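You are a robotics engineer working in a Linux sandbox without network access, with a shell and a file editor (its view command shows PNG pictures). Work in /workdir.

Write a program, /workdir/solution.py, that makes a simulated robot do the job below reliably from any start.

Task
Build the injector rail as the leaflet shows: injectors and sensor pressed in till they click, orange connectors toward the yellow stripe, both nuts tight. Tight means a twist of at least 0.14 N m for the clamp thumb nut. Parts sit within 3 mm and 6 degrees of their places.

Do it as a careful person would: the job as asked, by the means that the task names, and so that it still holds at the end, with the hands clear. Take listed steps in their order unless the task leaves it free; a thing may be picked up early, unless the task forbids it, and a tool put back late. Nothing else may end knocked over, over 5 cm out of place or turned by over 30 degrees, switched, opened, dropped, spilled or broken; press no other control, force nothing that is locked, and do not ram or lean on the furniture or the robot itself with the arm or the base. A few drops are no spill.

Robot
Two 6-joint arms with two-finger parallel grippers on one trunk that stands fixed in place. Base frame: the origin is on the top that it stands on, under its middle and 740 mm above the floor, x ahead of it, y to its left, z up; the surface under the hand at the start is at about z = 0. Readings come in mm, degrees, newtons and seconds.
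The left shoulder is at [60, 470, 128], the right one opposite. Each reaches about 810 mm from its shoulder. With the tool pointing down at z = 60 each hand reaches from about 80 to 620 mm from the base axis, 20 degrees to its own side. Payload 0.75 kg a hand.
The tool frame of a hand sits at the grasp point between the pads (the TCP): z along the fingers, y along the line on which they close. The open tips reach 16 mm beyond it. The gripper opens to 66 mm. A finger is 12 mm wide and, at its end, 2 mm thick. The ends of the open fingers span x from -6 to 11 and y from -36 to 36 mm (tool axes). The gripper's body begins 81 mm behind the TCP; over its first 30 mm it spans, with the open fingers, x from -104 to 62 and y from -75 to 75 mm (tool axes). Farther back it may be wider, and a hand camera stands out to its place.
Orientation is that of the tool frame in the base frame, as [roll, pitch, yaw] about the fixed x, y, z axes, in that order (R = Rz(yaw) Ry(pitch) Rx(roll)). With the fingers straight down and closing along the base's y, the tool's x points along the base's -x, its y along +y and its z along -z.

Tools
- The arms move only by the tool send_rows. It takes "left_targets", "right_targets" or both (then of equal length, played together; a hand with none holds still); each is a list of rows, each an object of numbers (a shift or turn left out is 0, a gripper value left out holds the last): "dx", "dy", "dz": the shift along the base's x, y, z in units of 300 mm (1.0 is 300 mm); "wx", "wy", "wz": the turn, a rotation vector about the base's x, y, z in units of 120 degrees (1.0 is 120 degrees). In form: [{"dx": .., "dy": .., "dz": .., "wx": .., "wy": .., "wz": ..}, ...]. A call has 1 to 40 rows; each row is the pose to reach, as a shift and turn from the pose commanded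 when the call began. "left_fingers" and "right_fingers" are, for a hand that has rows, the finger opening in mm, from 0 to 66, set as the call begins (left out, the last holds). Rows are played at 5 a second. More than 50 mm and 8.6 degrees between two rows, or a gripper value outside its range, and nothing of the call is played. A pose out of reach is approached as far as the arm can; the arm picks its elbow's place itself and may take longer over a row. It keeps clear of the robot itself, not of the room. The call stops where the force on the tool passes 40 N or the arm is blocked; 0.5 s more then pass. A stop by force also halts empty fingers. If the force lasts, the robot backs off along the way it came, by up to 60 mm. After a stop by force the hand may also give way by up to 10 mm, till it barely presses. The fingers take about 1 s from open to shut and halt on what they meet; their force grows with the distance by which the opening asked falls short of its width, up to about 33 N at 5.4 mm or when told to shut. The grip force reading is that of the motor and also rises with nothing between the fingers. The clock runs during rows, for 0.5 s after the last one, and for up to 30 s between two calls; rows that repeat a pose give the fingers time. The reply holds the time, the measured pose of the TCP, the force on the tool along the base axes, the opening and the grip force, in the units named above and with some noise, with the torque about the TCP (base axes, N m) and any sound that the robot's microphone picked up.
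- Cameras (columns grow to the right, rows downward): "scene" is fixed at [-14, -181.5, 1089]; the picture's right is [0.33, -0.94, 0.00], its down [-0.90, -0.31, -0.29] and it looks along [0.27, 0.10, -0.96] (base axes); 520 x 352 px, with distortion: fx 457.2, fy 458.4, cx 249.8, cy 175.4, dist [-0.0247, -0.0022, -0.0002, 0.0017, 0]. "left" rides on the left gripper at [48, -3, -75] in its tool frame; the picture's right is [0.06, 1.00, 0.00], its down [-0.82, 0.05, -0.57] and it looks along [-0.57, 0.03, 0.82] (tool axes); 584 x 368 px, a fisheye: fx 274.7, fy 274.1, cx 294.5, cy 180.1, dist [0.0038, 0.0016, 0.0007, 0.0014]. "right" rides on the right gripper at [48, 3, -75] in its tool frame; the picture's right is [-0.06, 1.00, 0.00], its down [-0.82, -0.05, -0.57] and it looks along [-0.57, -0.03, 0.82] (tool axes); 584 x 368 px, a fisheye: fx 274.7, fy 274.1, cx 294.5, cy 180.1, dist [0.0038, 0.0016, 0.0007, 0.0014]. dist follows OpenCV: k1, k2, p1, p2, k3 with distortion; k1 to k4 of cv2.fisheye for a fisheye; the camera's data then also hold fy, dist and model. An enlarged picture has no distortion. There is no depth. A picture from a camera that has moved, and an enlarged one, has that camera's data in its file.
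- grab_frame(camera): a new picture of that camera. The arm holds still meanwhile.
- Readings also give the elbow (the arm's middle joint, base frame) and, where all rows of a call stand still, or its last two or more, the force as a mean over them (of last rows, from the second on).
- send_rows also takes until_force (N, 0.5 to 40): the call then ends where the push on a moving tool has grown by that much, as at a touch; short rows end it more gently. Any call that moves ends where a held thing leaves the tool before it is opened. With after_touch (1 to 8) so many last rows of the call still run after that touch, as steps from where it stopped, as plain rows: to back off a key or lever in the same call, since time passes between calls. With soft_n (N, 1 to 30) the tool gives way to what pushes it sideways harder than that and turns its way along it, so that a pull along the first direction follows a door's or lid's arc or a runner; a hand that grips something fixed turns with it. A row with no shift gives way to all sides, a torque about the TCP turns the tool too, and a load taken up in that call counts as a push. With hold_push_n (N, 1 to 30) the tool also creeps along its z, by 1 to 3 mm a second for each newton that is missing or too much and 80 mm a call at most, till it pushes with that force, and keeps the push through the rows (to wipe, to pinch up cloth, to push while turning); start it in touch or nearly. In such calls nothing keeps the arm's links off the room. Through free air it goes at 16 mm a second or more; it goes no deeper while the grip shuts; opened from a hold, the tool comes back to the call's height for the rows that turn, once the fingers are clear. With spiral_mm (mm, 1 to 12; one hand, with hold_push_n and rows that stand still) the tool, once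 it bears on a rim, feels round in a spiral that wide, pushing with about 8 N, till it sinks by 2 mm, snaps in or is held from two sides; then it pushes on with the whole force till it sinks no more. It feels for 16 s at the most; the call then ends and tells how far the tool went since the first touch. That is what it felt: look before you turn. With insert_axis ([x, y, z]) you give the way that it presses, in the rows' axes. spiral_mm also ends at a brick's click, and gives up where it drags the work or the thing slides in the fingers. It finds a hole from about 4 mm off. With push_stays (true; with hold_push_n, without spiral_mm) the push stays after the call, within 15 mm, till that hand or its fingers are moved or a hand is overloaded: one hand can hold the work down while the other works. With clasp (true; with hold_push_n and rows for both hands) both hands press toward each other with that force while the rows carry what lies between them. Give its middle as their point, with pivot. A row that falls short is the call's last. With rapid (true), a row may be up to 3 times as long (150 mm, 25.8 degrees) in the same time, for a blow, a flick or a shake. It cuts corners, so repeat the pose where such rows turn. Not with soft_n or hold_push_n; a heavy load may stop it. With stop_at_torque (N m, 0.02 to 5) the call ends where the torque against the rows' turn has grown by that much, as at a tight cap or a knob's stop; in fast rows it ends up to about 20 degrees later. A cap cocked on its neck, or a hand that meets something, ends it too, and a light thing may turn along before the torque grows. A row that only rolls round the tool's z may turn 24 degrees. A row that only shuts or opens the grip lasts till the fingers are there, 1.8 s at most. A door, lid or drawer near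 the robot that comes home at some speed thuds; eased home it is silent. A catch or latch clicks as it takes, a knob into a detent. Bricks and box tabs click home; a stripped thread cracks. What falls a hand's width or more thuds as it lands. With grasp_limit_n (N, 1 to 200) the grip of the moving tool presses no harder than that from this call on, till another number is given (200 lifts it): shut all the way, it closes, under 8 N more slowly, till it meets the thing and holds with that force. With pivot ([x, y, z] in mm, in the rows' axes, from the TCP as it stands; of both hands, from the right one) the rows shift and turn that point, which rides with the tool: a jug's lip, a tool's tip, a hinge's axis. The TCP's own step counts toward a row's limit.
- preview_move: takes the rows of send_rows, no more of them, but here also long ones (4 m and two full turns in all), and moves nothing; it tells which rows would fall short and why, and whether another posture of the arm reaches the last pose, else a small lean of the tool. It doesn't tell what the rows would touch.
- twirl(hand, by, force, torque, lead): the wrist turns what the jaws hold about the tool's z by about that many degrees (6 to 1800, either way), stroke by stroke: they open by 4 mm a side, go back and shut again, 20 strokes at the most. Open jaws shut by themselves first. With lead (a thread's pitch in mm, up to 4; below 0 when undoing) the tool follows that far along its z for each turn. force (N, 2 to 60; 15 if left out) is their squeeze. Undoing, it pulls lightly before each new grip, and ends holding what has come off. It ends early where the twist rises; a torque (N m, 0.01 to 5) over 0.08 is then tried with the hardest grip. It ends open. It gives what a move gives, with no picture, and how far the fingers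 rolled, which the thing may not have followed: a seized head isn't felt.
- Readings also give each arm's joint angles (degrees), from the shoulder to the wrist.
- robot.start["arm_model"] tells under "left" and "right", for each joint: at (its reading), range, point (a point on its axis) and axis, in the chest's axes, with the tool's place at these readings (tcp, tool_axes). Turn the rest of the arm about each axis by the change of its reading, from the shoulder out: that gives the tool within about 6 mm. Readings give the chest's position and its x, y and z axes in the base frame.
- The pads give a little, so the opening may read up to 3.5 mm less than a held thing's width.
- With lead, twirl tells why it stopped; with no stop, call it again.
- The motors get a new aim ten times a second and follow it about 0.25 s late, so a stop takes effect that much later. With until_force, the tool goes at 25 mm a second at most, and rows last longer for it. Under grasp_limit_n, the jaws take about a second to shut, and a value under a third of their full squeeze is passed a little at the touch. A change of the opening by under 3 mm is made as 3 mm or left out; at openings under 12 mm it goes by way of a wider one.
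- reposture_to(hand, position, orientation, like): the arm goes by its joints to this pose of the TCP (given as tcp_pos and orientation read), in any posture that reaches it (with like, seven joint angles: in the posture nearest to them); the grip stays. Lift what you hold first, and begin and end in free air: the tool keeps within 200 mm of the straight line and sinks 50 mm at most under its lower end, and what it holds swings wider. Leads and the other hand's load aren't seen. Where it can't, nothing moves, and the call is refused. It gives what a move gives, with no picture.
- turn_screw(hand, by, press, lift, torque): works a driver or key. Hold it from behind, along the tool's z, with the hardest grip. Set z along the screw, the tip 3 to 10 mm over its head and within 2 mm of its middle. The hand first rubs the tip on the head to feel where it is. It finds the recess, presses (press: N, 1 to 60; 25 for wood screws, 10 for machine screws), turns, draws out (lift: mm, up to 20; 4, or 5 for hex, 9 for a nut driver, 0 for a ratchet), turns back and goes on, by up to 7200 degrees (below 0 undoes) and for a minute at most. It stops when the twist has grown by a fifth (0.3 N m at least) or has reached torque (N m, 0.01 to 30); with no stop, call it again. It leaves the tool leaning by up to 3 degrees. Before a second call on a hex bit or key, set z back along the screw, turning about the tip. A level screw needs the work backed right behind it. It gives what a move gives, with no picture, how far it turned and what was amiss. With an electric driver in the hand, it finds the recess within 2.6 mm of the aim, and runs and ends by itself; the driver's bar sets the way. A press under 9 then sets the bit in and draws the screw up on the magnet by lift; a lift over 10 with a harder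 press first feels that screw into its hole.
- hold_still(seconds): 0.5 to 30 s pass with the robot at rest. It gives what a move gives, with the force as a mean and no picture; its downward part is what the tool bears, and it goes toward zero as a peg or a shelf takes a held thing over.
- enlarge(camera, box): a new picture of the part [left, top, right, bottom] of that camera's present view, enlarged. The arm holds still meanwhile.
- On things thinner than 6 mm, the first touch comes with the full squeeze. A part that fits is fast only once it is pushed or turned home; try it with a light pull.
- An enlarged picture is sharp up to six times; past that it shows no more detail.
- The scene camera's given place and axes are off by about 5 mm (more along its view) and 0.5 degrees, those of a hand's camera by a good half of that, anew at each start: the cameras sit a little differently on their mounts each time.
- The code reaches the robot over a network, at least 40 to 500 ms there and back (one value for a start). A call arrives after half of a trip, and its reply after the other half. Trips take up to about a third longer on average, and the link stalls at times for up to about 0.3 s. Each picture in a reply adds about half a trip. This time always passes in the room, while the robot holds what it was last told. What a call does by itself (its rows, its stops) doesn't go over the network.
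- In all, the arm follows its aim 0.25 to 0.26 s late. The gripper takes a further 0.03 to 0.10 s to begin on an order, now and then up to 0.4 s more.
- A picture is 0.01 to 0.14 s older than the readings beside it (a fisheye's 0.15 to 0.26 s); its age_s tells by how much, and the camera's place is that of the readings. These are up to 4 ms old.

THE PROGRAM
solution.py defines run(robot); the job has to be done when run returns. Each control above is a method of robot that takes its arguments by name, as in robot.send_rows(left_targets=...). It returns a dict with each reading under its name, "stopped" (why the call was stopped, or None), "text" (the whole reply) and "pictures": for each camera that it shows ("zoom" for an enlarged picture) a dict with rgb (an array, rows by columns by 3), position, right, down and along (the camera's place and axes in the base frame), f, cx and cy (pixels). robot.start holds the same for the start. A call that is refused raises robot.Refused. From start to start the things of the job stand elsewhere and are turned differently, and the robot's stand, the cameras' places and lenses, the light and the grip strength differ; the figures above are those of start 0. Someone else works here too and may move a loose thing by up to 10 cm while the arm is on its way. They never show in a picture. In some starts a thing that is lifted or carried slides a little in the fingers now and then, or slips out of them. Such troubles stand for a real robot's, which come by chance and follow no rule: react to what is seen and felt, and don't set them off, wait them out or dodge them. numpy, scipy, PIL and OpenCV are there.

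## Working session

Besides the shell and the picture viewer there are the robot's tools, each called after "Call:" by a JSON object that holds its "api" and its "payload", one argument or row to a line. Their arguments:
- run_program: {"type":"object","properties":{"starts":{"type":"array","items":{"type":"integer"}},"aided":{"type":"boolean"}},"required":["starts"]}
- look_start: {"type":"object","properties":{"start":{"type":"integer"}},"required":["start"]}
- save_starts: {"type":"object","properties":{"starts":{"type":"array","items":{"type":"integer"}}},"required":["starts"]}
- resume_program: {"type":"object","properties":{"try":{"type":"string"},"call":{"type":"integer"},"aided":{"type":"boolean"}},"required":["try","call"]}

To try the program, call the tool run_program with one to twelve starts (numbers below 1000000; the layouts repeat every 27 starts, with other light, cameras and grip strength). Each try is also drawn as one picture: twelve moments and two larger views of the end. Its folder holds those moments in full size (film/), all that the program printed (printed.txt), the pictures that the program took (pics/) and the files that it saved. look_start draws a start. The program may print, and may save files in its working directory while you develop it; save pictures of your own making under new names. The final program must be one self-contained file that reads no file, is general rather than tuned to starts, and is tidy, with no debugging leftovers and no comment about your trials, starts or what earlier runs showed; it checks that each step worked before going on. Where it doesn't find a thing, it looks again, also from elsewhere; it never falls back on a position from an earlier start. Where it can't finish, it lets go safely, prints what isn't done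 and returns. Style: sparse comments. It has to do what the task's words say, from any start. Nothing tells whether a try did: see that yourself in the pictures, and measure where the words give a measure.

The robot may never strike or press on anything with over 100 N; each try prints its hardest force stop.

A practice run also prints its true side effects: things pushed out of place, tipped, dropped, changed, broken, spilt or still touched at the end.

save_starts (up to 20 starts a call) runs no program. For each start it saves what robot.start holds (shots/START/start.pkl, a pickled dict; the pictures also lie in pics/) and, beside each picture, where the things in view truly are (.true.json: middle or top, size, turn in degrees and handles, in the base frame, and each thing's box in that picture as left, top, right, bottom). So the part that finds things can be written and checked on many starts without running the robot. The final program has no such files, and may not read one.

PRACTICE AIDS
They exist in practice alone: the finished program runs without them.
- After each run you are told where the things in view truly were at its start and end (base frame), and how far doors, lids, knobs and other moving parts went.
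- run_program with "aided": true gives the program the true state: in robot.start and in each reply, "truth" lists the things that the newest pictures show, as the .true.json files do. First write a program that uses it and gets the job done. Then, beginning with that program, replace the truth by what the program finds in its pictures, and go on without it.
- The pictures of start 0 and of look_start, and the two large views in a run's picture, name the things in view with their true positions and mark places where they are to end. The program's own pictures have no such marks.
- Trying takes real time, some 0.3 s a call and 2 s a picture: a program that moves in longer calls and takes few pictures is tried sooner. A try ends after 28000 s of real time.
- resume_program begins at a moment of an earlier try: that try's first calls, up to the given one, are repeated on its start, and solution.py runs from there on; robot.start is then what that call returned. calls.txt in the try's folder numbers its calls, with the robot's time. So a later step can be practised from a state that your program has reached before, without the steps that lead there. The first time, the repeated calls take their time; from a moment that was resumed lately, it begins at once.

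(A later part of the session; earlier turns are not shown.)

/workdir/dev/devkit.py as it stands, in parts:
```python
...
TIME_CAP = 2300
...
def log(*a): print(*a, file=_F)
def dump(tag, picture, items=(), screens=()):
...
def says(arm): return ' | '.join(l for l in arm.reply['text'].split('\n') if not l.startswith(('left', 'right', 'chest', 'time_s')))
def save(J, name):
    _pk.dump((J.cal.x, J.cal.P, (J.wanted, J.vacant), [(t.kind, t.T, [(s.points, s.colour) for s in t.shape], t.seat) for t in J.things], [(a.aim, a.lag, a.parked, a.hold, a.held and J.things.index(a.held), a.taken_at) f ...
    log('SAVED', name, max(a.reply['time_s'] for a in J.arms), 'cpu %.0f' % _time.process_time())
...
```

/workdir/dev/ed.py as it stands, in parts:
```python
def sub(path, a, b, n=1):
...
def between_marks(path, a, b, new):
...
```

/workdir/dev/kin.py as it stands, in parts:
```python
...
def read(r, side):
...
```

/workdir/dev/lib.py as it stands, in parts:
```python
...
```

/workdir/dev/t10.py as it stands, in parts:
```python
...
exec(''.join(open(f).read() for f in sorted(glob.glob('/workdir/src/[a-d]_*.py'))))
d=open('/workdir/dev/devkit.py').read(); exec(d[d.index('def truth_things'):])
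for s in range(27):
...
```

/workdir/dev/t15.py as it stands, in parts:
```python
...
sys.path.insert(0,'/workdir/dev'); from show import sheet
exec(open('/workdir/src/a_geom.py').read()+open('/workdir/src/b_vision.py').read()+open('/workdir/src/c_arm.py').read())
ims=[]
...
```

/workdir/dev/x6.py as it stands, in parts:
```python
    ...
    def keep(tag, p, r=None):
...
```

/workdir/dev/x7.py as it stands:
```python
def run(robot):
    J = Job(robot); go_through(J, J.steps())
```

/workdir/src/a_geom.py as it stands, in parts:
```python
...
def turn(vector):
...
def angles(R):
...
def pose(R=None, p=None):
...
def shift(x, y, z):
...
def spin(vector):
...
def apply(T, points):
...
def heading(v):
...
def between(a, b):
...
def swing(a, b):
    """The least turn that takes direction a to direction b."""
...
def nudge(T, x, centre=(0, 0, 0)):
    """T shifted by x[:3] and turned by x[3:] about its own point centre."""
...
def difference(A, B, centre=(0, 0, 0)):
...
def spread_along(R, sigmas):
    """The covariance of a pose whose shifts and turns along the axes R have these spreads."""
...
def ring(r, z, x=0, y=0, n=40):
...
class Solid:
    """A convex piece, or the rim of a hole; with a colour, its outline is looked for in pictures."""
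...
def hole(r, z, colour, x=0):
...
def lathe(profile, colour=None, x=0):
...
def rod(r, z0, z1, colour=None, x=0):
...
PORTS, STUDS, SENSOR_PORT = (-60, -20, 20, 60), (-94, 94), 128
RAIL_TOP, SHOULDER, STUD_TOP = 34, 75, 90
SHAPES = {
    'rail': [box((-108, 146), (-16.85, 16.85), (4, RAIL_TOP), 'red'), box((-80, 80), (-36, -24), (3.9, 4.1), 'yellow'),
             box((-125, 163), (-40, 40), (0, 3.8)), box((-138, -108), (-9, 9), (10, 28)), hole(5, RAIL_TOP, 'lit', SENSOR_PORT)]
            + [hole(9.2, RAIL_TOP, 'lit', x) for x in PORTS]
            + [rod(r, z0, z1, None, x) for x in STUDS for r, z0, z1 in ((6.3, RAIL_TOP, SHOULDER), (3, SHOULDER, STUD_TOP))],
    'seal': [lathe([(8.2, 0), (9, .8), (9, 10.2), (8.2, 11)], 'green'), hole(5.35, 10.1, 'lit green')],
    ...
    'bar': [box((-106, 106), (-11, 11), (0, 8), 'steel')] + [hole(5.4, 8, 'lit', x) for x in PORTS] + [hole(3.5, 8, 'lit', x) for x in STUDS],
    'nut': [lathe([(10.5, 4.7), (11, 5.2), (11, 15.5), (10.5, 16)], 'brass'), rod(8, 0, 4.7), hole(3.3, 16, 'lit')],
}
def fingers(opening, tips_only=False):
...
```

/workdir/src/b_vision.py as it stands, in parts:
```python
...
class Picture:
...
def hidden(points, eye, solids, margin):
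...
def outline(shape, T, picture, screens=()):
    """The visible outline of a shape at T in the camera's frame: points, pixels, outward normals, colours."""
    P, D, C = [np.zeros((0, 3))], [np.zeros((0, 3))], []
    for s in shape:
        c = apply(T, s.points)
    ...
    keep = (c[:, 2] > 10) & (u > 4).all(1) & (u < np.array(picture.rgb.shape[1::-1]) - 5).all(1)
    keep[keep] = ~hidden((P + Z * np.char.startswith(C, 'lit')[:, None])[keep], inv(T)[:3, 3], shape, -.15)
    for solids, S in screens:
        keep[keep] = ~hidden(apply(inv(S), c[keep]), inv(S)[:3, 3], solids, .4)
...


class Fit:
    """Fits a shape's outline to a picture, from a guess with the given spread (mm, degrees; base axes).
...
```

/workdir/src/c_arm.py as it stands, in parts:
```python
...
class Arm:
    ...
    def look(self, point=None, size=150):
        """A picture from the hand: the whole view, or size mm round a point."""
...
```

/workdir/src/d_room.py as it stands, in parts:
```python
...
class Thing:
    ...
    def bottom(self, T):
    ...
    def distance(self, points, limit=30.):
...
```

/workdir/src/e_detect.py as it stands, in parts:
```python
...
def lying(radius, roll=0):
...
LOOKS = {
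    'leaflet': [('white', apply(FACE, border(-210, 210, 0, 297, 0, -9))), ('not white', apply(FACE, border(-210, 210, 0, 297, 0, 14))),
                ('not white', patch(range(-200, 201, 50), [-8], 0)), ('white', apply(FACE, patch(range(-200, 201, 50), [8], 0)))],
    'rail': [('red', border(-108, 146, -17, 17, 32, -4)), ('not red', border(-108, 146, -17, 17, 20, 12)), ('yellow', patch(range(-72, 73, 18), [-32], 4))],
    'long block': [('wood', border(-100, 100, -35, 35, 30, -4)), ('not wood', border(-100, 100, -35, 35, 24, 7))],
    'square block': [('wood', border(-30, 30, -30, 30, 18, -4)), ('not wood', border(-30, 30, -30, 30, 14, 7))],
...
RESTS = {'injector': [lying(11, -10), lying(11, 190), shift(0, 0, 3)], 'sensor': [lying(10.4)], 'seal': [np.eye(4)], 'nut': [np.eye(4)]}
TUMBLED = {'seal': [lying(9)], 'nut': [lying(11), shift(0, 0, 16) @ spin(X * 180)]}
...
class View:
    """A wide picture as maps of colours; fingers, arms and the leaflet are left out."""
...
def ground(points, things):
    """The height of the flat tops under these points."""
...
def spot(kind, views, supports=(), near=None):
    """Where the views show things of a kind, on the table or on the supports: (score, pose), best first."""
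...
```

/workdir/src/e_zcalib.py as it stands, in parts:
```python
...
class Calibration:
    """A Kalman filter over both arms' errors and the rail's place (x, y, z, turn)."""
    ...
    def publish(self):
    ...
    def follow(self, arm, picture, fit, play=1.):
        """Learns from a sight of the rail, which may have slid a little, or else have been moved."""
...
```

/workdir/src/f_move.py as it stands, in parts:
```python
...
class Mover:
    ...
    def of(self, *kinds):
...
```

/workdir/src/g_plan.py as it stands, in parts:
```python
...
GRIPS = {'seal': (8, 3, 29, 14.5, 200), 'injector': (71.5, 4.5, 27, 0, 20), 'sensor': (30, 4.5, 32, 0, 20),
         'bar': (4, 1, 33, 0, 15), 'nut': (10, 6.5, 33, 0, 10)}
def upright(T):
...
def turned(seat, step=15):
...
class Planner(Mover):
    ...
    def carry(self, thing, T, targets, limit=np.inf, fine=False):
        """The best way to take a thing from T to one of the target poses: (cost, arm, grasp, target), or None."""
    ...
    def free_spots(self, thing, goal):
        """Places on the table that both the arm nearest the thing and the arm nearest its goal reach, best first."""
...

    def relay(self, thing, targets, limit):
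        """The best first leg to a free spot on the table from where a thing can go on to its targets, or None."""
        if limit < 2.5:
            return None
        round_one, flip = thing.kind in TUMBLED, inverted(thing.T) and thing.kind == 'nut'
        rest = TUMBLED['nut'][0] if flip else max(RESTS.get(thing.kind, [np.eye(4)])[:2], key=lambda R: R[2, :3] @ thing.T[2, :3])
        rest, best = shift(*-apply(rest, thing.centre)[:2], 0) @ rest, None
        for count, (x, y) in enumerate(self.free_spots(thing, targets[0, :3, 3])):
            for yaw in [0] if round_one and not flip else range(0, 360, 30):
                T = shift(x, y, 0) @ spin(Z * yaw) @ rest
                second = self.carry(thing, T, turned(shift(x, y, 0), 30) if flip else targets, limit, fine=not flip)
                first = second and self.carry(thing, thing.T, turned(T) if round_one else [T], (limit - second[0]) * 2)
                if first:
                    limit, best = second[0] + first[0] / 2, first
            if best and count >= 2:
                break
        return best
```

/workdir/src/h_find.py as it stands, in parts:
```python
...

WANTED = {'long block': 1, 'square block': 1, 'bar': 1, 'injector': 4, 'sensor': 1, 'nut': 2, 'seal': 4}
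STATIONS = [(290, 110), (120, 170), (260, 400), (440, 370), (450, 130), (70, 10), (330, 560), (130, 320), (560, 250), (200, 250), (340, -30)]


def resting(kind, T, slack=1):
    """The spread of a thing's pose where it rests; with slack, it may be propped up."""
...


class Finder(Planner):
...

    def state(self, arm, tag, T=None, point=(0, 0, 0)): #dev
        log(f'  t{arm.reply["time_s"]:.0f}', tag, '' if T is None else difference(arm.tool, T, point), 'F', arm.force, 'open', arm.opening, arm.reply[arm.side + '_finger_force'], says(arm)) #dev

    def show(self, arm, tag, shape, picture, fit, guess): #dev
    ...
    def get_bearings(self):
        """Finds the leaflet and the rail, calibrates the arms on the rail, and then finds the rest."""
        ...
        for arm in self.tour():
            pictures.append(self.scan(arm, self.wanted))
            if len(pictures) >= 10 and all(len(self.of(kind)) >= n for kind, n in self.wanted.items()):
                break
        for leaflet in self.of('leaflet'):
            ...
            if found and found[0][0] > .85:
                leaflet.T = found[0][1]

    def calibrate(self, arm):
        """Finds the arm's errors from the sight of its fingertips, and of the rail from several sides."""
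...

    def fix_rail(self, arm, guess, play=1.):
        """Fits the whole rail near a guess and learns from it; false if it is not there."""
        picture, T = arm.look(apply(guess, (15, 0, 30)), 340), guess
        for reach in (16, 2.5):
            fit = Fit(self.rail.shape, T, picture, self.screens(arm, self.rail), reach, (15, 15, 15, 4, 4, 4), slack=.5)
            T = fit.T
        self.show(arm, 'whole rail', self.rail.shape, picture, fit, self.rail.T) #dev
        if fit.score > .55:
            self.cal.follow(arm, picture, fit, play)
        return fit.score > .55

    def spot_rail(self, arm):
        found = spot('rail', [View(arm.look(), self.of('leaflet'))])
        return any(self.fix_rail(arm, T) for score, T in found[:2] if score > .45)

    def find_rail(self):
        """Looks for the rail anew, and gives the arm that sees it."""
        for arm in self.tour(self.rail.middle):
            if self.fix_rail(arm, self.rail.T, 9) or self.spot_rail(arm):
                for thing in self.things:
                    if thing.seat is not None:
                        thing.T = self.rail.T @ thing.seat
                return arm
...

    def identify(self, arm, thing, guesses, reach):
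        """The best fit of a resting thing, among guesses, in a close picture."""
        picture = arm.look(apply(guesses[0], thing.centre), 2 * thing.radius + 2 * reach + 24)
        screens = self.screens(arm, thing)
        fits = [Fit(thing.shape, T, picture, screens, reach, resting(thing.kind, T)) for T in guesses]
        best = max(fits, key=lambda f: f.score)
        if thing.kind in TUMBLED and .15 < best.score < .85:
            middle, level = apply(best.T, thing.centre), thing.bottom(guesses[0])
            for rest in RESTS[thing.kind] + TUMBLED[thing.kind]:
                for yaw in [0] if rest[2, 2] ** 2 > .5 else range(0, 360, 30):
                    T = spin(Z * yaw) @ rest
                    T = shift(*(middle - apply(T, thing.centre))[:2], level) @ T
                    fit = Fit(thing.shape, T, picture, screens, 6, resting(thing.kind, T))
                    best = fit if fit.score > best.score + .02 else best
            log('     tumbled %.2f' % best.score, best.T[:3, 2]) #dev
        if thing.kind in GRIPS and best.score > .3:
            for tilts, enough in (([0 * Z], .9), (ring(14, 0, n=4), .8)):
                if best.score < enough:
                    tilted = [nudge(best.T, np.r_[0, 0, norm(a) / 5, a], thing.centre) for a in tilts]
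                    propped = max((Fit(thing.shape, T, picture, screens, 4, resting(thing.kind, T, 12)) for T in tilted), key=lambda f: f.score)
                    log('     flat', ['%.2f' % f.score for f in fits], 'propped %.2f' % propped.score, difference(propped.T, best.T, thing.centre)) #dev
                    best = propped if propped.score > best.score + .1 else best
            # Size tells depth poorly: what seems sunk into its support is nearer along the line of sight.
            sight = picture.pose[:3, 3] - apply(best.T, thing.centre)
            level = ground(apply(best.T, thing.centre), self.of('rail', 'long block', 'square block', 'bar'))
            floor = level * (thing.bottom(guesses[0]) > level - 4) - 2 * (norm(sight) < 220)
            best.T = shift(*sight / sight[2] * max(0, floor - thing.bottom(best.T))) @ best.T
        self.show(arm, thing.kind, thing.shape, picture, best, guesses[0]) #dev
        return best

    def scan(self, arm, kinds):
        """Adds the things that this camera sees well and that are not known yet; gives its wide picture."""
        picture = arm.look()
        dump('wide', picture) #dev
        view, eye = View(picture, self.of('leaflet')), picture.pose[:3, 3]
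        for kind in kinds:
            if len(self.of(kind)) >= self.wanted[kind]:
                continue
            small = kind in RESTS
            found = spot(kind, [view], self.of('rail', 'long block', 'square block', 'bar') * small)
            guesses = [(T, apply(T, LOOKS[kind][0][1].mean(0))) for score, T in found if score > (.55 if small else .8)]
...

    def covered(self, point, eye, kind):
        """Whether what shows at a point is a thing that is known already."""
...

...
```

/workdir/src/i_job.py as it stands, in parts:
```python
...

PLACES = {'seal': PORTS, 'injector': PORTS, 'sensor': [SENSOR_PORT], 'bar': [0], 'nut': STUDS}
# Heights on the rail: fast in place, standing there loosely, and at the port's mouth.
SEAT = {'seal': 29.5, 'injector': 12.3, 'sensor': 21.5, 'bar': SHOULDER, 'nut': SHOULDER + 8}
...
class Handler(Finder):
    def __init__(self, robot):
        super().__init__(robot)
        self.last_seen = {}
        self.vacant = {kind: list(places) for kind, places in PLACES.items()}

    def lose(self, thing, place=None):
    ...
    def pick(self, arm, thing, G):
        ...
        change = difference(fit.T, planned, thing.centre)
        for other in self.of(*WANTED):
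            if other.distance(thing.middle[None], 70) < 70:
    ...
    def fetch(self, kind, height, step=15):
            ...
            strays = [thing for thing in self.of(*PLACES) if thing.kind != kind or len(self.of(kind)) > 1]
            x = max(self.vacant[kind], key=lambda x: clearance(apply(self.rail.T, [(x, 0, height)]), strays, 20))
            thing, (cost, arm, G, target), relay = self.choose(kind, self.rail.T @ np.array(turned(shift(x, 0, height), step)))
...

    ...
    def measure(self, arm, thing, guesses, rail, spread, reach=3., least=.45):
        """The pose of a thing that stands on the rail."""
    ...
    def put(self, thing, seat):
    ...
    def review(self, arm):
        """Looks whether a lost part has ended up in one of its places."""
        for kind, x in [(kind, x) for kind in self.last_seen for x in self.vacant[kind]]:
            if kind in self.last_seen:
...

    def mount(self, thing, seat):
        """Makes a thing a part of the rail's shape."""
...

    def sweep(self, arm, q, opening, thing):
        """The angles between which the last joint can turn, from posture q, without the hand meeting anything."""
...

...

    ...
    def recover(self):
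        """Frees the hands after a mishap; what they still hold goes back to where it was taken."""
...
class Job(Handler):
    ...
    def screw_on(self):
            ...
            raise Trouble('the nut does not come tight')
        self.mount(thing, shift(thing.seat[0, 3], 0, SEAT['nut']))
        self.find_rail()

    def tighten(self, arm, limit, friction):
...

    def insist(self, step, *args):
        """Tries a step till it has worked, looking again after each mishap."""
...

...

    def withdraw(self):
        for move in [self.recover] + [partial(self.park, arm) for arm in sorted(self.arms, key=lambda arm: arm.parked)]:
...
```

View /workdir/view/a.png

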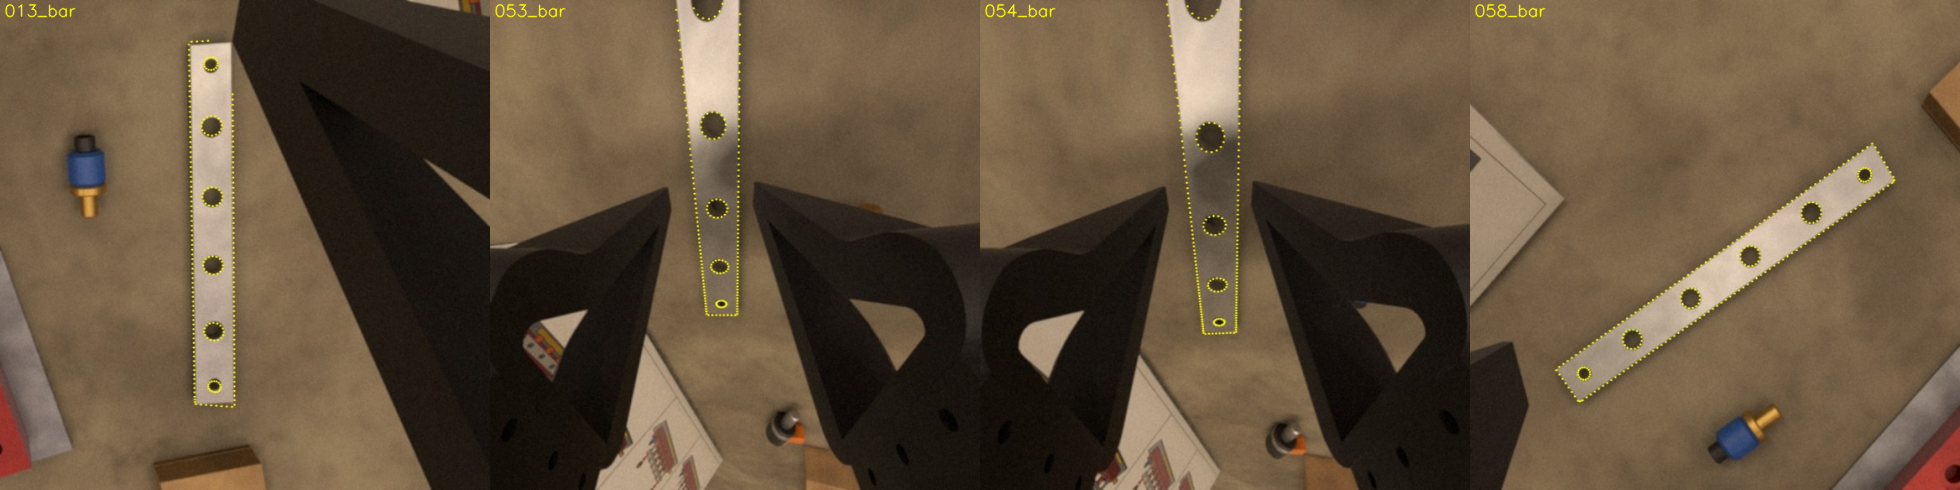

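```bash
cd /workdir/dev; cp -r ../src ../src_051; cat > t1.py <<'E'
from ed import *
sub('a_geom.py', """rod(8, 0, 4.7), hole(3.3, 16, 'lit')],""", """rod(8, 0, 4.7, 'brass'), hole(3.3, 16, 'lit'), hole(3.3, 0, 'lit')],""")
sub('b_vision.py', """    keep[keep] = ~hidden((P + Z * np.char.startswith(C, 'lit')[:, None])[keep], inv(T)[:3, 3], shape, -.15)
""", """    eye, rim = inv(T)[:3, 3], np.char.startswith(C, 'lit') * np.sign(P[:, 2] - 1)
    keep[keep] = ~hidden((P + Z * rim[:, None])[keep], eye, shape, -.15)
    brass = keep & (C == 'brass')
    keep[brass] = ~hidden(P[brass], 2 * P[brass] - eye, [s for s in shape if s.colour == 'brass'], -.15)
""")
E
cat ed.py; python3 t1.py; cat > t2.py <<'E'
from lib import *
import glob
old=[lathe([(10.5, 4.7), (11, 5.2), (11, 15.5), (10.5, 16)], 'brass'), rod(8, 0, 4.7), hole(3.3, 16, 'lit')]
def load(f):
    d=pickle.load(open(f,'rb')); P=Picture(d['data']); P.pose=d['pose']; return P,d
OVER=shift(0,0,16)@spin(X*180)
for s in range(8):
  for f in sorted(glob.glob(f'/workdir/runs/051_start{s}/dbg/*[0-9]_nut.pkl'))[:14]:
    P,d=load(f); T=d['items'][0]; sc=[(fingers(33),d['screens'][0])]
    c=apply(T,(0,0,8)); base=shift(c[0],c[1],0)
    F=lambda sh,T,sl=1:Fit(sh,T,P,sc,6,resting('nut',T,sl))
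    o=F(old,base); n=F(SHAPES['nut'],base); i=F(SHAPES['nut'],base@OVER)
    ly=max((F(SHAPES['nut'],base@spin(Z*a)@lying(11)@shift(0,0,-8)) for a in range(0,360,30)),key=lambda f:f.score)
    o4=F(old,base,5); n4=F(SHAPES['nut'],base,5); i4=F(SHAPES['nut'],base@OVER,5)
    print(s,os.path.basename(f)[:3],'dist %3.0f slant %2.0f'%(norm(P.pose[:3,3]-c),between(P.pose[:3,3]-c,Z)),'old %.2f new %.2f inv %.2f ly %.2f | slack5 old %.2f new %.2f inv %.2f'%(o.score,n.score,i.score,ly.score,o4.score,n4.score,i4.score))
E
python3 t2.py
```

```text
def sub(path, a, b, n=1):
    path = '/workdir/src/' + path
    s = open(path).read(); assert s.count(a) == n, (path, a, s.count(a)); open(path, 'w').write(s.replace(a, b))
def between_marks(path, a, b, new):
    path = '/workdir/src/' + path
    s = open(path).read(); assert s.count(a) == 1, (a, s.count(a)); i = s.index(a); j = s.index(b, i + 1) if b else len(s)
    open(path, 'w').write(s[:i] + new + s[j:])
0 023 dist 452 slant 31 old 0.00 new 0.00 inv 0.00 ly 0.00 | slack5 old 0.00 new 0.00 inv 0.00
0 024 dist 383 slant  2 old 0.20 new 0.20 inv 0.22 ly 0.45 | slack5 old 0.19 new 0.19 inv 0.18
0 025 dist 402 slant 18 old 0.18 new 0.18 inv 0.18 ly 0.45 | slack5 old 0.17 new 0.17 inv 0.18
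0 067 dist 128 slant  7 old 0.12 new 0.12 inv 0.07 ly 0.29 | slack5 old 0.04 new 0.04 inv 0.06
0 068 dist 129 slant  7 old 0.10 new 0.10 inv 0.08 ly 0.23 | slack5 old 0.12 new 0.12 inv 0.08
0 073 dist 421 slant 22 old 0.00 new 0.00 inv 0.00 ly 0.00 | slack5 old 0.00 new 0.00 inv 0.00
0 074 dist 469 slant 34 old 0.00 new 0.00 inv 0.00 ly 0.00 | slack5 old 0.00 new 0.00 inv 0.00
0 075 dist 122 slant 24 old 0.90 new 0.90 inv 0.43 ly 0.34 | slack5 old 0.92 new 0.92 inv 0.61
0 076 dist 112 slant 26 old 0.94 new 0.94 inv 0.44 ly 0.34 | slack5 old 0.94 new 0.94 inv 0.62
0 086 dist 444 slant 29 old 0.51 new 0.51 inv 0.83 ly 0.49 | slack5 old 0.51 new 0.51 inv 0.83
0 087 dist 122 slant 24 old 0.93 new 0.93 inv 0.38 ly 0.38 | slack5 old 0.94 new 0.94 inv 0.61
0 088 dist 112 slant 27 old 0.90 new 0.90 inv 0.33 ly 0.36 | slack5 old 0.91 new 0.91 inv 0.58
0 108 dist 128 slant  1 old 0.46 new 0.46 inv 0.54 ly 0.29 | slack5 old 0.95 new 0.95 inv 0.94
0 109 dist 125 slant 10 old 0.51 new 0.51 inv 0.50 ly 0.30 | slack5 old 0.69 new 0.69 inv 0.91
1 020 dist 404 slant 15 old 0.81 new 0.81 inv 0.63 ly 0.60 | slack5 old 0.81 new 0.81 inv 0.66
1 021 dist 411 slant 18 old 0.84 new 0.84 inv 0.53 ly 0.54 | slack5 old 0.84 new 0.84 inv 0.58
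1 060 dist 127 slant 22 old 0.91 new 0.91 inv 0.40 ly 0.31 | slack5 old 0.91 new 0.91 inv 0.60
1 061 dist 118 slant 24 old 0.88 new 0.88 inv 0.43 ly 0.33 | slack5 old 0.89 new 0.89 inv 0.61
1 063 dist 123 slant 23 old 0.87 new 0.87 inv 0.41 ly 0.33 | slack5 old 0.90 new 0.90 inv 0.62
1 064 dist 113 slant 26 old 0.87 new 0.87 inv 0.36 ly 0.33 | slack5 old 0.91 new 0.91 inv 0.58
1 085 dist 393 slant  5 old 0.58 new 0.58 inv 0.72 ly 0.25 | slack5 old 0.54 new 0.54 inv 0.78
1 089 dist 393 slant  5 old 0.57 new 0.57 inv 0.72 ly 0.26 | slack5 old 0.61 new 0.61 inv 0.77
1 093 dist 392 slant  5 old 0.56 new 0.56 inv 0.69 ly 0.25 | slack5 old 0.49 new 0.49 inv 0.70
1 097 dist 393 slant  5 old 0.55 new 0.55 inv 0.71 ly 0.25 | slack5 old 0.53 new 0.53 inv 0.74
1 101 dist 390 slant  5 old 0.55 new 0.55 inv 0.70 ly 0.25 | slack5 old 0.51 new 0.51 inv 0.74
1 102 dist 125 slant 12 old 0.61 new 0.61 inv 0.54 ly 0.27 | slack5 old 0.97 new 0.97 inv 0.71
1 106 dist 393 slant  5 old 0.57 new 0.57 inv 0.73 ly 0.25 | slack5 old 0.57 new 0.57 inv 0.73
1 107 dist 128 slant 13 old 0.63 new 0.63 inv 0.51 ly 0.29 | slack5 old 0.98 new 0.98 inv 0.70
2 018 dist 404 slant 17 old 0.00 new 0.00 inv 0.00 ly 0.00 | slack5 old 0.00 new 0.00 inv 0.00
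2 024 dist 391 slant  4 old 0.53 new 0.53 inv 0.73 ly 0.29 | slack5 old 0.60 new 0.60 inv 0.79
2 025 dist 435 slant 27 old 0.13 new 0.13 inv 0.13 ly 0.49 | slack5 old 0.14 new 0.14 inv 0.13
2 026 dist 415 slant 22 old 0.08 new 0.08 inv 0.11 ly 0.40 | slack5 old 0.09 new 0.09 inv 0.12
2 029 dist 429 slant 25 old 0.00 new 0.00 inv 0.00 ly 0.00 | slack5 old 0.00 new 0.00 inv 0.00
2 068 dist 121 slant 22 old 0.95 new 0.95 inv 0.37 ly 0.32 | slack5 old 0.96 new 0.96 inv 0.66
2 069 dist 111 slant 24 old 0.94 new 0.94 inv 0.47 ly 0.33 | slack5 old 0.94 new 0.94 inv 0.66
2 099 dist 391 slant  5 old 0.50 new 0.50 inv 0.80 ly 0.29 | slack5 old 0.56 new 0.56 inv 0.87
2 103 dist 391 slant  5 old 0.54 new 0.54 inv 0.78 ly 0.30 | slack5 old 0.55 new 0.55 inv 0.82
2 104 dist 124 slant 11 old 0.63 new 0.63 inv 0.60 ly 0.29 | slack5 old 0.96 new 0.96 inv 0.81
2 105 dist 117 slant 12 old 0.87 new 0.87 inv 0.62 ly 0.32 | slack5 old 0.97 new 0.97 inv 0.99
2 107 dist 125 slant  9 old 0.28 new 0.28 inv 0.28 ly 0.45 | slack5 old 0.32 new 0.32 inv 0.29
2 108 dist 127 slant  8 old 0.27 new 0.27 inv 0.27 ly 0.40 | slack5 old 0.28 new 0.28 inv 0.30
2 112 dist 389 slant  5 old 0.36 new 0.36 inv 0.45 ly 0.50 | slack5 old 0.38 new 0.38 inv 0.51
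3 020 dist 396 slant 13 old 0.12 new 0.12 inv 0.13 ly 0.40 | slack5 old 0.13 new 0.13 inv 0.13
3 023 dist 408 slant 17 old 0.96 new 0.96 inv 0.70 ly 0.41 | slack5 old 0.96 new 0.96 inv 0.70
3 024 dist 402 slant 14 old 0.83 new 0.83 inv 0.65 ly 0.33 | slack5 old 0.83 new 0.83 inv 0.65
3 069 dist 123 slant 24 old 0.93 new 0.93 inv 0.42 ly 0.33 | slack5 old 0.91 new 0.91 inv 0.62
3 070 dist 113 slant 26 old 0.92 new 0.92 inv 0.41 ly 0.36 | slack5 old 0.91 new 0.91 inv 0.63
3 072 dist 122 slant 23 old 0.96 new 0.96 inv 0.28 ly 0.35 | slack5 old 0.94 new 0.94 inv 0.63
3 073 dist 113 slant 25 old 0.95 new 0.95 inv 0.34 ly 0.34 | slack5 old 0.94 new 0.94 inv 0.64
3 091 dist 122 slant 23 old 0.98 new 0.98 inv 0.32 ly 0.31 | slack5 old 0.97 new 0.97 inv 0.69
3 092 dist 114 slant 26 old 0.95 new 0.95 inv 0.30 ly 0.29 | slack5 old 0.95 new 0.95 inv 0.65
4 019 dist 393 slant  8 old 0.76 new 0.76 inv 0.72 ly 0.30 | slack5 old 0.76 new 0.76 inv 0.83
4 020 dist 480 slant 36 old 0.96 new 0.96 inv 0.59 ly 0.51 | slack5 old 0.96 new 0.96 inv 0.60
5 019 dist 414 slant 19 old 0.00 new 0.00 inv 0.00 ly 0.00 | slack5 old 0.00 new 0.00 inv 0.00
5 020 dist 376 slant 18 old 0.05 new 0.05 inv 0.05 ly 0.32 | slack5 old 0.05 new 0.05 inv 0.05
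5 023 dist 435 slant 27 old 0.07 new 0.07 inv 0.12 ly 0.24 | slack5 old 0.07 new 0.07 inv 0.10
5 024 dist 395 slant 12 old 0.08 new 0.08 inv 0.09 ly 0.22 | slack5 old 0.11 new 0.11 inv 0.09
5 027 dist 419 slant 21 old 0.92 new 0.92 inv 0.64 ly 0.43 | slack5 old 0.92 new 0.92 inv 0.64
5 060 dist 122 slant 23 old 0.87 new 0.87 inv 0.24 ly 0.30 | slack5 old 0.87 new 0.87 inv 0.64
5 061 dist 113 slant 25 old 0.84 new 0.84 inv 0.37 ly 0.35 | slack5 old 0.84 new 0.84 inv 0.61
5 079 dist 120 slant 24 old 0.89 new 0.89 inv 0.29 ly 0.32 | slack5 old 0.90 new 0.90 inv 0.61
5 080 dist 114 slant 25 old 0.92 new 0.92 inv 0.42 ly 0.36 | slack5 old 0.94 new 0.94 inv 0.64
6 027 dist 402 slant 14 old 0.92 new 0.92 inv 0.71 ly 0.34 | slack5 old 0.89 new 0.89 inv 0.71
6 028 dist 390 slant 11 old 0.15 new 0.15 inv 0.14 ly 0.42 | slack5 old 0.15 new 0.15 inv 0.13
6 069 dist 123 slant 23 old 0.92 new 0.92 inv 0.31 ly 0.31 | slack5 old 0.91 new 0.91 inv 0.62
6 070 dist 115 slant 25 old 0.93 new 0.93 inv 0.37 ly 0.34 | slack5 old 0.92 new 0.92 inv 0.62
6 091 dist 385 slant  5 old 0.13 new 0.13 inv 0.06 ly 0.22 | slack5 old 0.13 new 0.13 inv 0.06
6 093 dist 403 slant 17 old 0.10 new 0.10 inv 0.11 ly 0.25 | slack5 old 0.09 new 0.09 inv 0.12
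6 094 dist 393 slant  7 old 0.65 new 0.65 inv 0.75 ly 0.27 | slack5 old 0.50 new 0.50 inv 0.56
6 095 dist 122 slant 23 old 0.91 new 0.91 inv 0.39 ly 0.37 | slack5 old 0.95 new 0.95 inv 0.64
6 096 dist 112 slant 26 old 0.95 new 0.95 inv 0.41 ly 0.38 | slack5 old 0.94 new 0.94 inv 0.65
7 020 dist 412 slant 19 old 0.00 new 0.00 inv 0.00 ly 0.00 | slack5 old 0.00 new 0.00 inv 0.00
7 021 dist 424 slant 23 old 0.92 new 0.92 inv 0.57 ly 0.46 | slack5 old 0.91 new 0.91 inv 0.62
7 060 dist 122 slant 23 old 0.94 new 0.94 inv 0.36 ly 0.31 | slack5 old 0.94 new 0.94 inv 0.64
7 061 dist 114 slant 25 old 0.95 new 0.95 inv 0.41 ly 0.34 | slack5 old 0.96 new 0.96 inv 0.65
7 080 dist 116 slant 23 old 0.95 new 0.95 inv 0.28 ly 0.35 | slack5 old 0.94 new 0.94 inv 0.65
7 081 dist 108 slant 26 old 0.95 new 0.95 inv 0.30 ly 0.34 | slack5 old 0.94 new 0.94 inv 0.62
```

```bash
cd /workdir/dev; cat > t2.py <<'E'
from lib import *
import glob
def load(f):
    d=pickle.load(open(f,'rb')); P=Picture(d['data']); P.pose=d['pose']; return P,d
def model(r,c): return [lathe([(r-c, 4.7), (r, 4.7+c), (r, 16-c), (r-c, 16)], 'brass'), rod(8, 0, 4.7), hole(3.3, 16, 'lit')]
M=[model(11,.5),model(10.85,.5),model(10.7,.5),model(10.85,.9),model(11,1),model(10.55,.3)]
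rows={}
for s in range(1,8):
  for f in sorted(glob.glob(f'/workdir/runs/051_start{s}/dbg/*[0-9]_nut.pkl'))[:12]:
    P,d=load(f); T=d['items'][0]; sc=[(fingers(33),d['screens'][0])]
    c=apply(T,(0,0,8)); base=shift(c[0],c[1],0)
    fs=[Fit(m,base,P,sc,6,resting('nut',base)) for m in M]
    if max(f.score for f in fs)<.5: continue
    key=('far' if norm(P.pose[:3,3]-c)>200 else 'near', 'top' if between(P.pose[:3,3]-c,Z)<13 else 'slant')
    rows.setdefault(key,[]).append([f.score for f in fs]+[f.T[2,3] for f in fs])
for k,v in rows.items(): print(k,len(v),np.mean(v,0),np.min(v,0)[:6])
E
python3 t2.py
```

```text
('far', 'slant') 8 [ 0.9   0.91  0.92  0.91  0.89  0.9  -0.01 -0.01  0.01  0.   -0.01  0.01] [0.81 0.79 0.79 0.78 0.78 0.78]
('near', 'slant') 24 [ 0.92  0.89  0.81  0.85  0.91  0.7  -0.23  0.31  0.57  0.66  0.39  0.49] [0.84 0.65 0.45 0.42 0.68 0.39]
('far', 'top') 10 [ 0.58  0.75  0.85  0.76  0.61  0.91 -0.   -0.01 -0.02 -0.01 -0.    0.  ] [0.5  0.66 0.81 0.66 0.54 0.84]
('near', 'top') 3 [ 0.7   0.81  0.82  0.81  0.78  0.84 -0.27 -0.21 -0.32 -0.14 -0.26 -0.38] [0.61 0.75 0.78 0.72 0.71 0.81]
```

```bash
cd /workdir/dev; cat > t1.py <<'E'
from ed import *
sub('a_geom.py', """RAIL_TOP, SHOULDER, STUD_TOP = 34, 75, 90
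""", """RAIL_TOP, SHOULDER, STUD_TOP = 34, 75, 90
PLACES = {'seal': PORTS, 'injector': PORTS, 'sensor': [SENSOR_PORT], 'bar': [0], 'nut': STUDS}  # in the leaflet's order
""")
sub('i_job.py', """PLACES = {'seal': PORTS, 'injector': PORTS, 'sensor': [SENSOR_PORT], 'bar': [0], 'nut': STUDS}
""", "")
sub('h_find.py', """WANTED = {'long block': 1, 'square block': 1, 'bar': 1, 'injector': 4, 'sensor': 1, 'nut': 2, 'seal': 4}
""", """KINDS = ('long block', 'square block', 'bar', 'injector', 'sensor', 'nut', 'seal')
""")
between_marks('h_find.py', "def resting(", "    def state(", '''def resting(kind, T, give=1):
    """The spread of a thing's pose where it rests; with more give, it may be propped up."""
    if kind == 'bar':
        return spread_along(T, (6, 6, .4 * give, .3, .5 * give, 6))
    if kind in RESTS and abs(T[2, 2]) < .7:
        return spread_along(turn(Z * heading(T[:3, 2])), (6, 6, .3 * give, 4 if kind == 'injector' else .1, .6 * give, 6))
    return spread_along(np.eye(3), (6, 6, .4 * give, .5 * give, .5 * give, .1 if kind in ('seal', 'nut', 'sensor') else 6))


def levelled(thing, T):
    """The nearest pose in which a thing stands straight or lies flat."""
    axis = T[:3, 2]
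    S = nudge(T, np.r_[0, 0, 0, angles(swing(axis, axis * (Z if abs(axis[2]) > .7 else X + Y)))], thing.centre)
    return shift(0, 0, thing.bottom(T) - thing.bottom(S)) @ S


def tumbles(thing, T, level, arm):
    """The other ways in which a seal or a nut may rest where it is."""
    homeward = heading(arm.base[:3, 3] - T[:3, 3])
    ways = [spin(Z * (homeward + yaw)) @ TUMBLED[thing.kind][0] for yaw in range(-75, 90 if thing.kind == 'seal' else 270, 30)]
    ways += RESTS[thing.kind] + TUMBLED[thing.kind][1:]
    return [shift(*(apply(T, thing.centre) - apply(S, thing.centre))[:2], level) @ S for S in ways if between(S[:3, 2], T[:3, 2]) > 10]


class Finder(Planner):
    def __init__(self, robot):
        super().__init__(robot)
        self.rail, self.cal, self.surveyed = None, None, False
        self.fitted = {}  # the parts' seats on the rail, by kind and place

    def vacant(self, kind):
        return [x for x in PLACES[kind] if (kind, x) not in self.fitted]

    def lacking(self, kind):
        return len(self.of(kind)) < (len(self.vacant(kind)) if kind in PLACES else 1)

''')
sub('h_find.py', """            pictures.append(self.scan(arm, self.wanted))
            if len(pictures) >= 10 and all(len(self.of(kind)) >= n for kind, n in self.wanted.items()):
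""", """            pictures.append(self.scan(arm, KINDS))
            if len(pictures) >= 10 and not any(map(self.lacking, KINDS)):
""")
sub('h_find.py', """                leaflet.T = found[0][1]
""", """                leaflet.T = found[0][1]
        self.surveyed = True
""")
between_marks('h_find.py', "    def fix_rail(", "    def spot_rail(", '''    def fix_rail(self, arm, guess, play=1.):
        """Fits the whole rail near a guess and learns from it; false if it is not there."""
        picture = arm.look(apply(guess, (15, 0, 30)), 340)

        def fitted(T):
            for reach in (16, 2.5):
                fit = Fit(self.rail.shape, T, picture, self.screens(arm, self.rail), reach, (15, 15, 15, 4, 4, 4), slack=.5)
                T = fit.T
            return fit

        fit = fitted(guess)
        # The ports repeat, so a fit may be one port off.
        for step in (-40, 40):
            while .3 < fit.score < .93 and (other := fitted(fit.T @ shift(step, 0, 0))).score > fit.score + .03:
                log('  ALIAS', fit.score, other.score) #dev
                fit = other
        self.show(arm, 'whole rail', self.rail.shape, picture, fit, self.rail.T) #dev
        if fit.score > .55:
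            self.cal.follow(arm, picture, fit, play)
        return fit.score > .55

''')
between_marks('h_find.py', "    def identify(", "    def covered(", '''    def identify(self, arm, thing, guesses, reach):
        """The best fit of a resting thing, from guesses, in a close picture; it may turn out to have tumbled or to be propped up."""
        kind, middle, level = thing.kind, apply(guesses[0], thing.centre), thing.bottom(guesses[0])
        picture = arm.look(middle, 2 * thing.radius + 2 * reach + 24)
        screens, sight = self.screens(arm, thing), picture.pose[:3, 3] - middle
        close = norm(sight) < 220

        def best_of(poses, reach, give=1):
            slack = .8 if kind == 'nut' and not close else .25
            return max((Fit(thing.shape, T, picture, screens, reach, resting(kind, T, give), slack=slack) for T in poses), key=lambda f: f.score)

        best = best_of([levelled(thing, T) for T in guesses], reach)
        if kind in TUMBLED and .15 < best.score < .85:
            # From straight above, a nut looks the same either way up.
            other = best_of([T for T in tumbles(thing, best.T, level, arm) if T[2, 2] * best.T[2, 2] > -.5 or between(sight, Z) > 18], 6)
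            log('     plain %.2f tumbled %.2f' % (best.score, other.score), other.T[:3, 2]) #dev
            best = other if other.score > best.score + .05 else best
        if kind in GRIPS:
            for tilts, enough in (([0 * Z], .9), (ring(14, 0, n=4), .8 * (best.score > .3 and kind != 'bar'))):
                if best.score < enough:
                    tilted = [nudge(best.T, np.r_[0, 0, norm(a) / 5, a], thing.centre) for a in tilts]
                    propped = best_of(tilted + guesses[:1], min(reach, 6), 12)
                    log('     flat %.2f propped %.2f' % (best.score, propped.score), difference(propped.T, best.T, thing.centre)) #dev
                    best = propped if propped.score > best.score + .1 else best
            # Size tells depth poorly: what seems sunk into its support is nearer along the line of sight.
            top = ground(apply(best.T, thing.centre), self.of('rail', 'long block', 'square block', 'bar'))
            best.T = shift(*sight / sight[2] * max(0, top * (level > top - 4) - 2 * close - thing.bottom(best.T))) @ best.T
        self.show(arm, thing.kind, thing.shape, picture, best, guesses[0]) #dev
        return best

    def scan(self, arm, kinds):
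        """Adds the things that this camera sees well and that are not known yet; gives its wide picture."""
        picture = arm.look()
        dump('wide', picture) #dev
        view, eye = View(picture, self.of('leaflet')), picture.pose[:3, 3]
        for kind in filter(self.lacking, kinds):
            small = kind in RESTS
            found = spot(kind, [view], self.of('rail', 'long block', 'square block', 'bar') * small)
            guesses = [(T, apply(T, LOOKS[kind][0][1].mean(0))) for score, T in found if score > (.55 if small else .8)]
            while guesses and self.lacking(kind):
                first = guesses[0][1]
                same = [between(key - eye, first - eye) < 2 for _, key in guesses]
                group = [T for (T, key), alike in zip(guesses, same) if alike and not self.covered(key, eye, kind)]
                guesses = [g for g, alike in zip(guesses, same) if not alike]
                if group and between(eye - first, Z) < 38:
                    thing = Thing(kind, group[0])
                    fit = self.identify(arm, thing, group, 6)
                    # The rail's own edges can pass for a good share of a part's.
                    if fit.score > (.84 if kind in ('nut', 'bar') and self.rail.distance(apply(fit.T, thing.cloud)) < 3 else .6):
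                        thing.T = fit.T
                        self.things.append(thing)
                        log('FOUND', kind, thing.middle, thing.T[:3, 2]) #dev
        return picture

''')
between_marks('g_plan.py', "    def relay(", None, '''    def relay(self, thing, targets, limit):
        """The best first leg to a free spot on the table from where a thing can go on to its targets, or None."""
        if limit < 2.5:
            return None
        round_one, spots = thing.kind in TUMBLED, self.free_spots(thing, targets[0, :3, 3])
        usual = max(RESTS.get(thing.kind, [np.eye(4)])[:2], key=lambda R: R[2, :3] @ thing.T[2, :3])
        best = None
        # A seal or nut that cannot be stood up at once is first laid on its side, facing a better way.
        for rest in [usual] + TUMBLED.get(thing.kind, [])[:not upright(thing.T)]:
            direct = rest is usual
            rest = shift(*-apply(rest, thing.centre)[:2], 0) @ rest
            for count, (x, y) in enumerate(spots):
                for yaw in [0] if round_one and direct else range(0, 360, 30):
                    T = shift(x, y, 0) @ spin(Z * yaw) @ rest
                    second = self.carry(thing, T, targets if direct else turned(shift(x, y, 0), 30), limit, fine=direct)
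                    first = second and self.carry(thing, thing.T, turned(T) if round_one else [T], (limit - second[0]) * 2)
                    if first:
                        limit, best = second[0] + first[0] / 2, first
                if best and count >= 2:
                    break
            if best:
                return best


''')
sub('i_job.py', """        self.vacant = {kind: list(places) for kind, places in PLACES.items()}
""", "")
sub('i_job.py', "self.of(*WANTED)", "self.of(*KINDS)")
sub('i_job.py', "max(self.vacant[kind], ", "max(self.vacant(kind), ")
sub('i_job.py', "for x in self.vacant[kind]]", "for x in self.vacant(kind)]")
between_marks('i_job.py', "    def mount(", "    def sweep(", '''    def check_seals(self, arm):
        """Looks at the seals that no injector holds yet; one that is in doubt has to be seen to again."""
        for x in self.vacant('injector'):
            if ('seal', x) in self.fitted:
                thing = Thing('seal', np.eye(4))
                self.put(thing, self.fitted.pop(('seal', x)))
                self.things.append(thing)
                self.reshape()
                with suppress(Missing):
                    self.measure(arm, thing, [thing.T], self.rail.T, (1, 1, .5, 1, 1, .1), 2, .6)
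                    self.mount(thing, thing.seat)

    def mount(self, thing, seat):
        self.things.remove(thing)
        self.fitted[thing.kind, round(seat[0, 3])] = seat
        self.reshape()

    def reshape(self):
        """Makes the fitted parts a part of the rail's shape, less the holes that they cover."""
        shape = SHAPES['rail']
        for (kind, x), seat in self.fitted.items():
            shape = [s for s in shape if s.planes is not None or abs(s.points[:, 0].mean() - x) > 1]
            shape += [Solid(apply(seat, s.points), s.colour) for s in SHAPES[kind]]
        self.rail.shape = shape

''')
sub('i_job.py', """        self.mount(thing, shift(thing.seat[0, 3], 0, SEAT['nut']))
        self.find_rail()
""", """        self.mount(thing, shift(thing.seat[0, 3], 0, SEAT['nut']))
""")
between_marks('i_job.py', "    def insist(", "    def withdraw(", '''    def undone(self):
        return [kind for kind in PLACES for _ in self.vacant(kind)]

    def advance(self):
        """Looks the rail over and does the first step of the leaflet that is still open."""
        if not self.surveyed:
            return self.get_bearings()
        if self.fitted or self.last_seen or self.shaken:
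            arm = self.find_rail()
            self.review(arm)
            if not self.vacant('seal'):
                self.check_seals(arm)
        kind = self.undone()[0]
        log('=====', kind, len(self.vacant(kind))) #dev
        {'seal': self.put_seal, 'bar': self.put_bar, 'nut': self.screw_on}.get(kind, partial(self.press_in, kind))()

    def work(self):
        """Goes on till all is fitted, looking again after each mishap; gives up when they keep coming."""
        mishaps = 0
        while self.undone():
            try:
                if self.shaken:
                    self.recover()
                self.advance()
                self.shaken = 0
                save(self) #dev
            except (Trouble, np.linalg.LinAlgError, self.robot.Refused) as trouble:
                log('TROUBLE', repr(trouble)) #dev
                if max(a.reply['time_s'] for a in self.arms) > TIME_CAP: raise RuntimeError('time cap') #dev
                self.shaken, mishaps = self.shaken + 1, mishaps + 1
                if self.shaken > 8 or mishaps > 40:
                    raise

''')
sub('i_job.py', """        self.last_seen = {}
""", """        self.last_seen = {}
        self.shaken = 0  # mishaps since the last step that worked
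""")
E
python3 t1.py
python3 - <<'E'
s=open('/workdir/dev/devkit.py').read()
i=s.index('def save(')
s=s[:i]+'''def save(J, name=None):
    name = name or 'step%02d' % len(J.fitted)
    _pk.dump((J.cal.x, J.cal.P, J.fitted, [(t.kind, t.T, t.seat) for t in J.things], [(a.aim, a.lag, a.parked, a.hold, a.held and J.things.index(a.held), a.taken_at) for a in J.arms]), open(name + '.pkl', 'wb'))
    log('SAVED', name, max(a.reply['time_s'] for a in J.arms), 'cpu %.0f' % _time.process_time())
def restore(J, path):
    x, P, J.fitted, things, arms = _pk.load(open(path, 'rb')); J.things = []
    for k, T, seat in things:
        t = Thing(k, T); J.things.append(t); t.seat = seat
    J.rail = J.of('rail')[0]; J.cal = Calibration(J.arms, J.rail); J.cal.x, J.cal.P = x, P; J.cal.publish(); J.reshape(); J.surveyed = True
    for a, (aim, lag, parked, hold, held, at) in zip(J.arms, arms): a.aim, a.lag, a.parked, a.hold, a.held, a.doubt, a.taken_at = aim, lag, parked, hold, held and J.things[held], 0, at
    return J
def resumed(robot, path):
    s = dict(robot.hold_still(seconds=.5)); s['pictures'] = {}
    for c in ('left', 'right'):
        r = robot.grab_frame(camera=c); s['pictures'][c] = r['pictures'][c]
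    if 'truth' in r: s['truth'] = r['truth']
    robot.start = s
    return restore(Job(robot), path)
def go_through(J):
    try:
        J.work(); log('DONE')
    except Exception:
        import traceback; log(traceback.format_exc())
    J.withdraw()
'''
open('/workdir/dev/devkit.py','w').write(s)
open('/workdir/dev/x7.py','w').write('def run(robot):\n    go_through(Job(robot))\n')
E
cat > t3.py <<'E'
from lib import *
import types,time
def job(s):
    st=pickle.load(open(f'/workdir/shots/{s}/start.pkl','rb'))
    return Job(types.SimpleNamespace(start=st))
J=job(0)
x,P,_,things,arms=pickle.load(open('/workdir/runs/051_start0/thumbnut1.pkl','rb'))
J.things=[Thing(k,T) for k,T,*_ in things]; J.rail=J.of('rail')[0]; J.cal=Calibration(J.arms,J.rail); J.cal.x=x; J.cal.publish()
nut=J.of('nut')[0]
targets=J.rail.T@np.array(turned(shift(94,0,90)))
rng=np.random.default_rng(0)
for T in [shift(388,-138,16)@spin(X*180), shift(388,-138,14.5)@spin(X*180)]+[shift(388,-138,0)@spin(Z*a)@lying(11) for a in range(0,360,60)]:
    nut.T=T; t=time.time(); r=J.relay(nut,targets,np.inf)
    print(T[:3,2],r and (round(r[0],1),r[1].side,r[3][:3,3],r[3][:3,2]),'%.1fs'%(time.time()-t))
E
python3 t3.py
```

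```text
[ 0. -0. -1.] None 32.8s
[ 0. -0. -1.] None 33.0s
[1. 0. 0.] (np.float64(1.2), 'right', array([366.  , -93.07,  11.  ]), array([ 0.5 , -0.87,  0.  ])) 1.8s
[0.5  0.87 0.  ] (np.float64(2.2), 'right', array([366.  , -93.07,  11.  ]), array([ 0.5 , -0.87,  0.  ])) 1.7s
[-0.5   0.87  0.  ] (np.float64(0.4), 'right', array([ 370., -100.,    0.]), array([0., 0., 1.])) 0.2s
[-1.  0.  0.] (np.float64(0.4), 'right', array([366.  , -93.07,  11.  ]), array([ 0.5 , -0.87,  0.  ])) 1.8s
[-0.5  -0.87  0.  ] (np.float64(6.1), 'right', array([ 370., -100.,    0.]), array([0., 0., 1.])) 0.3s
[ 0.5  -0.87  0.  ] (np.float64(2.0), 'right', array([ 370., -100.,    0.]), array([0., 0., 1.])) 0.3s
```

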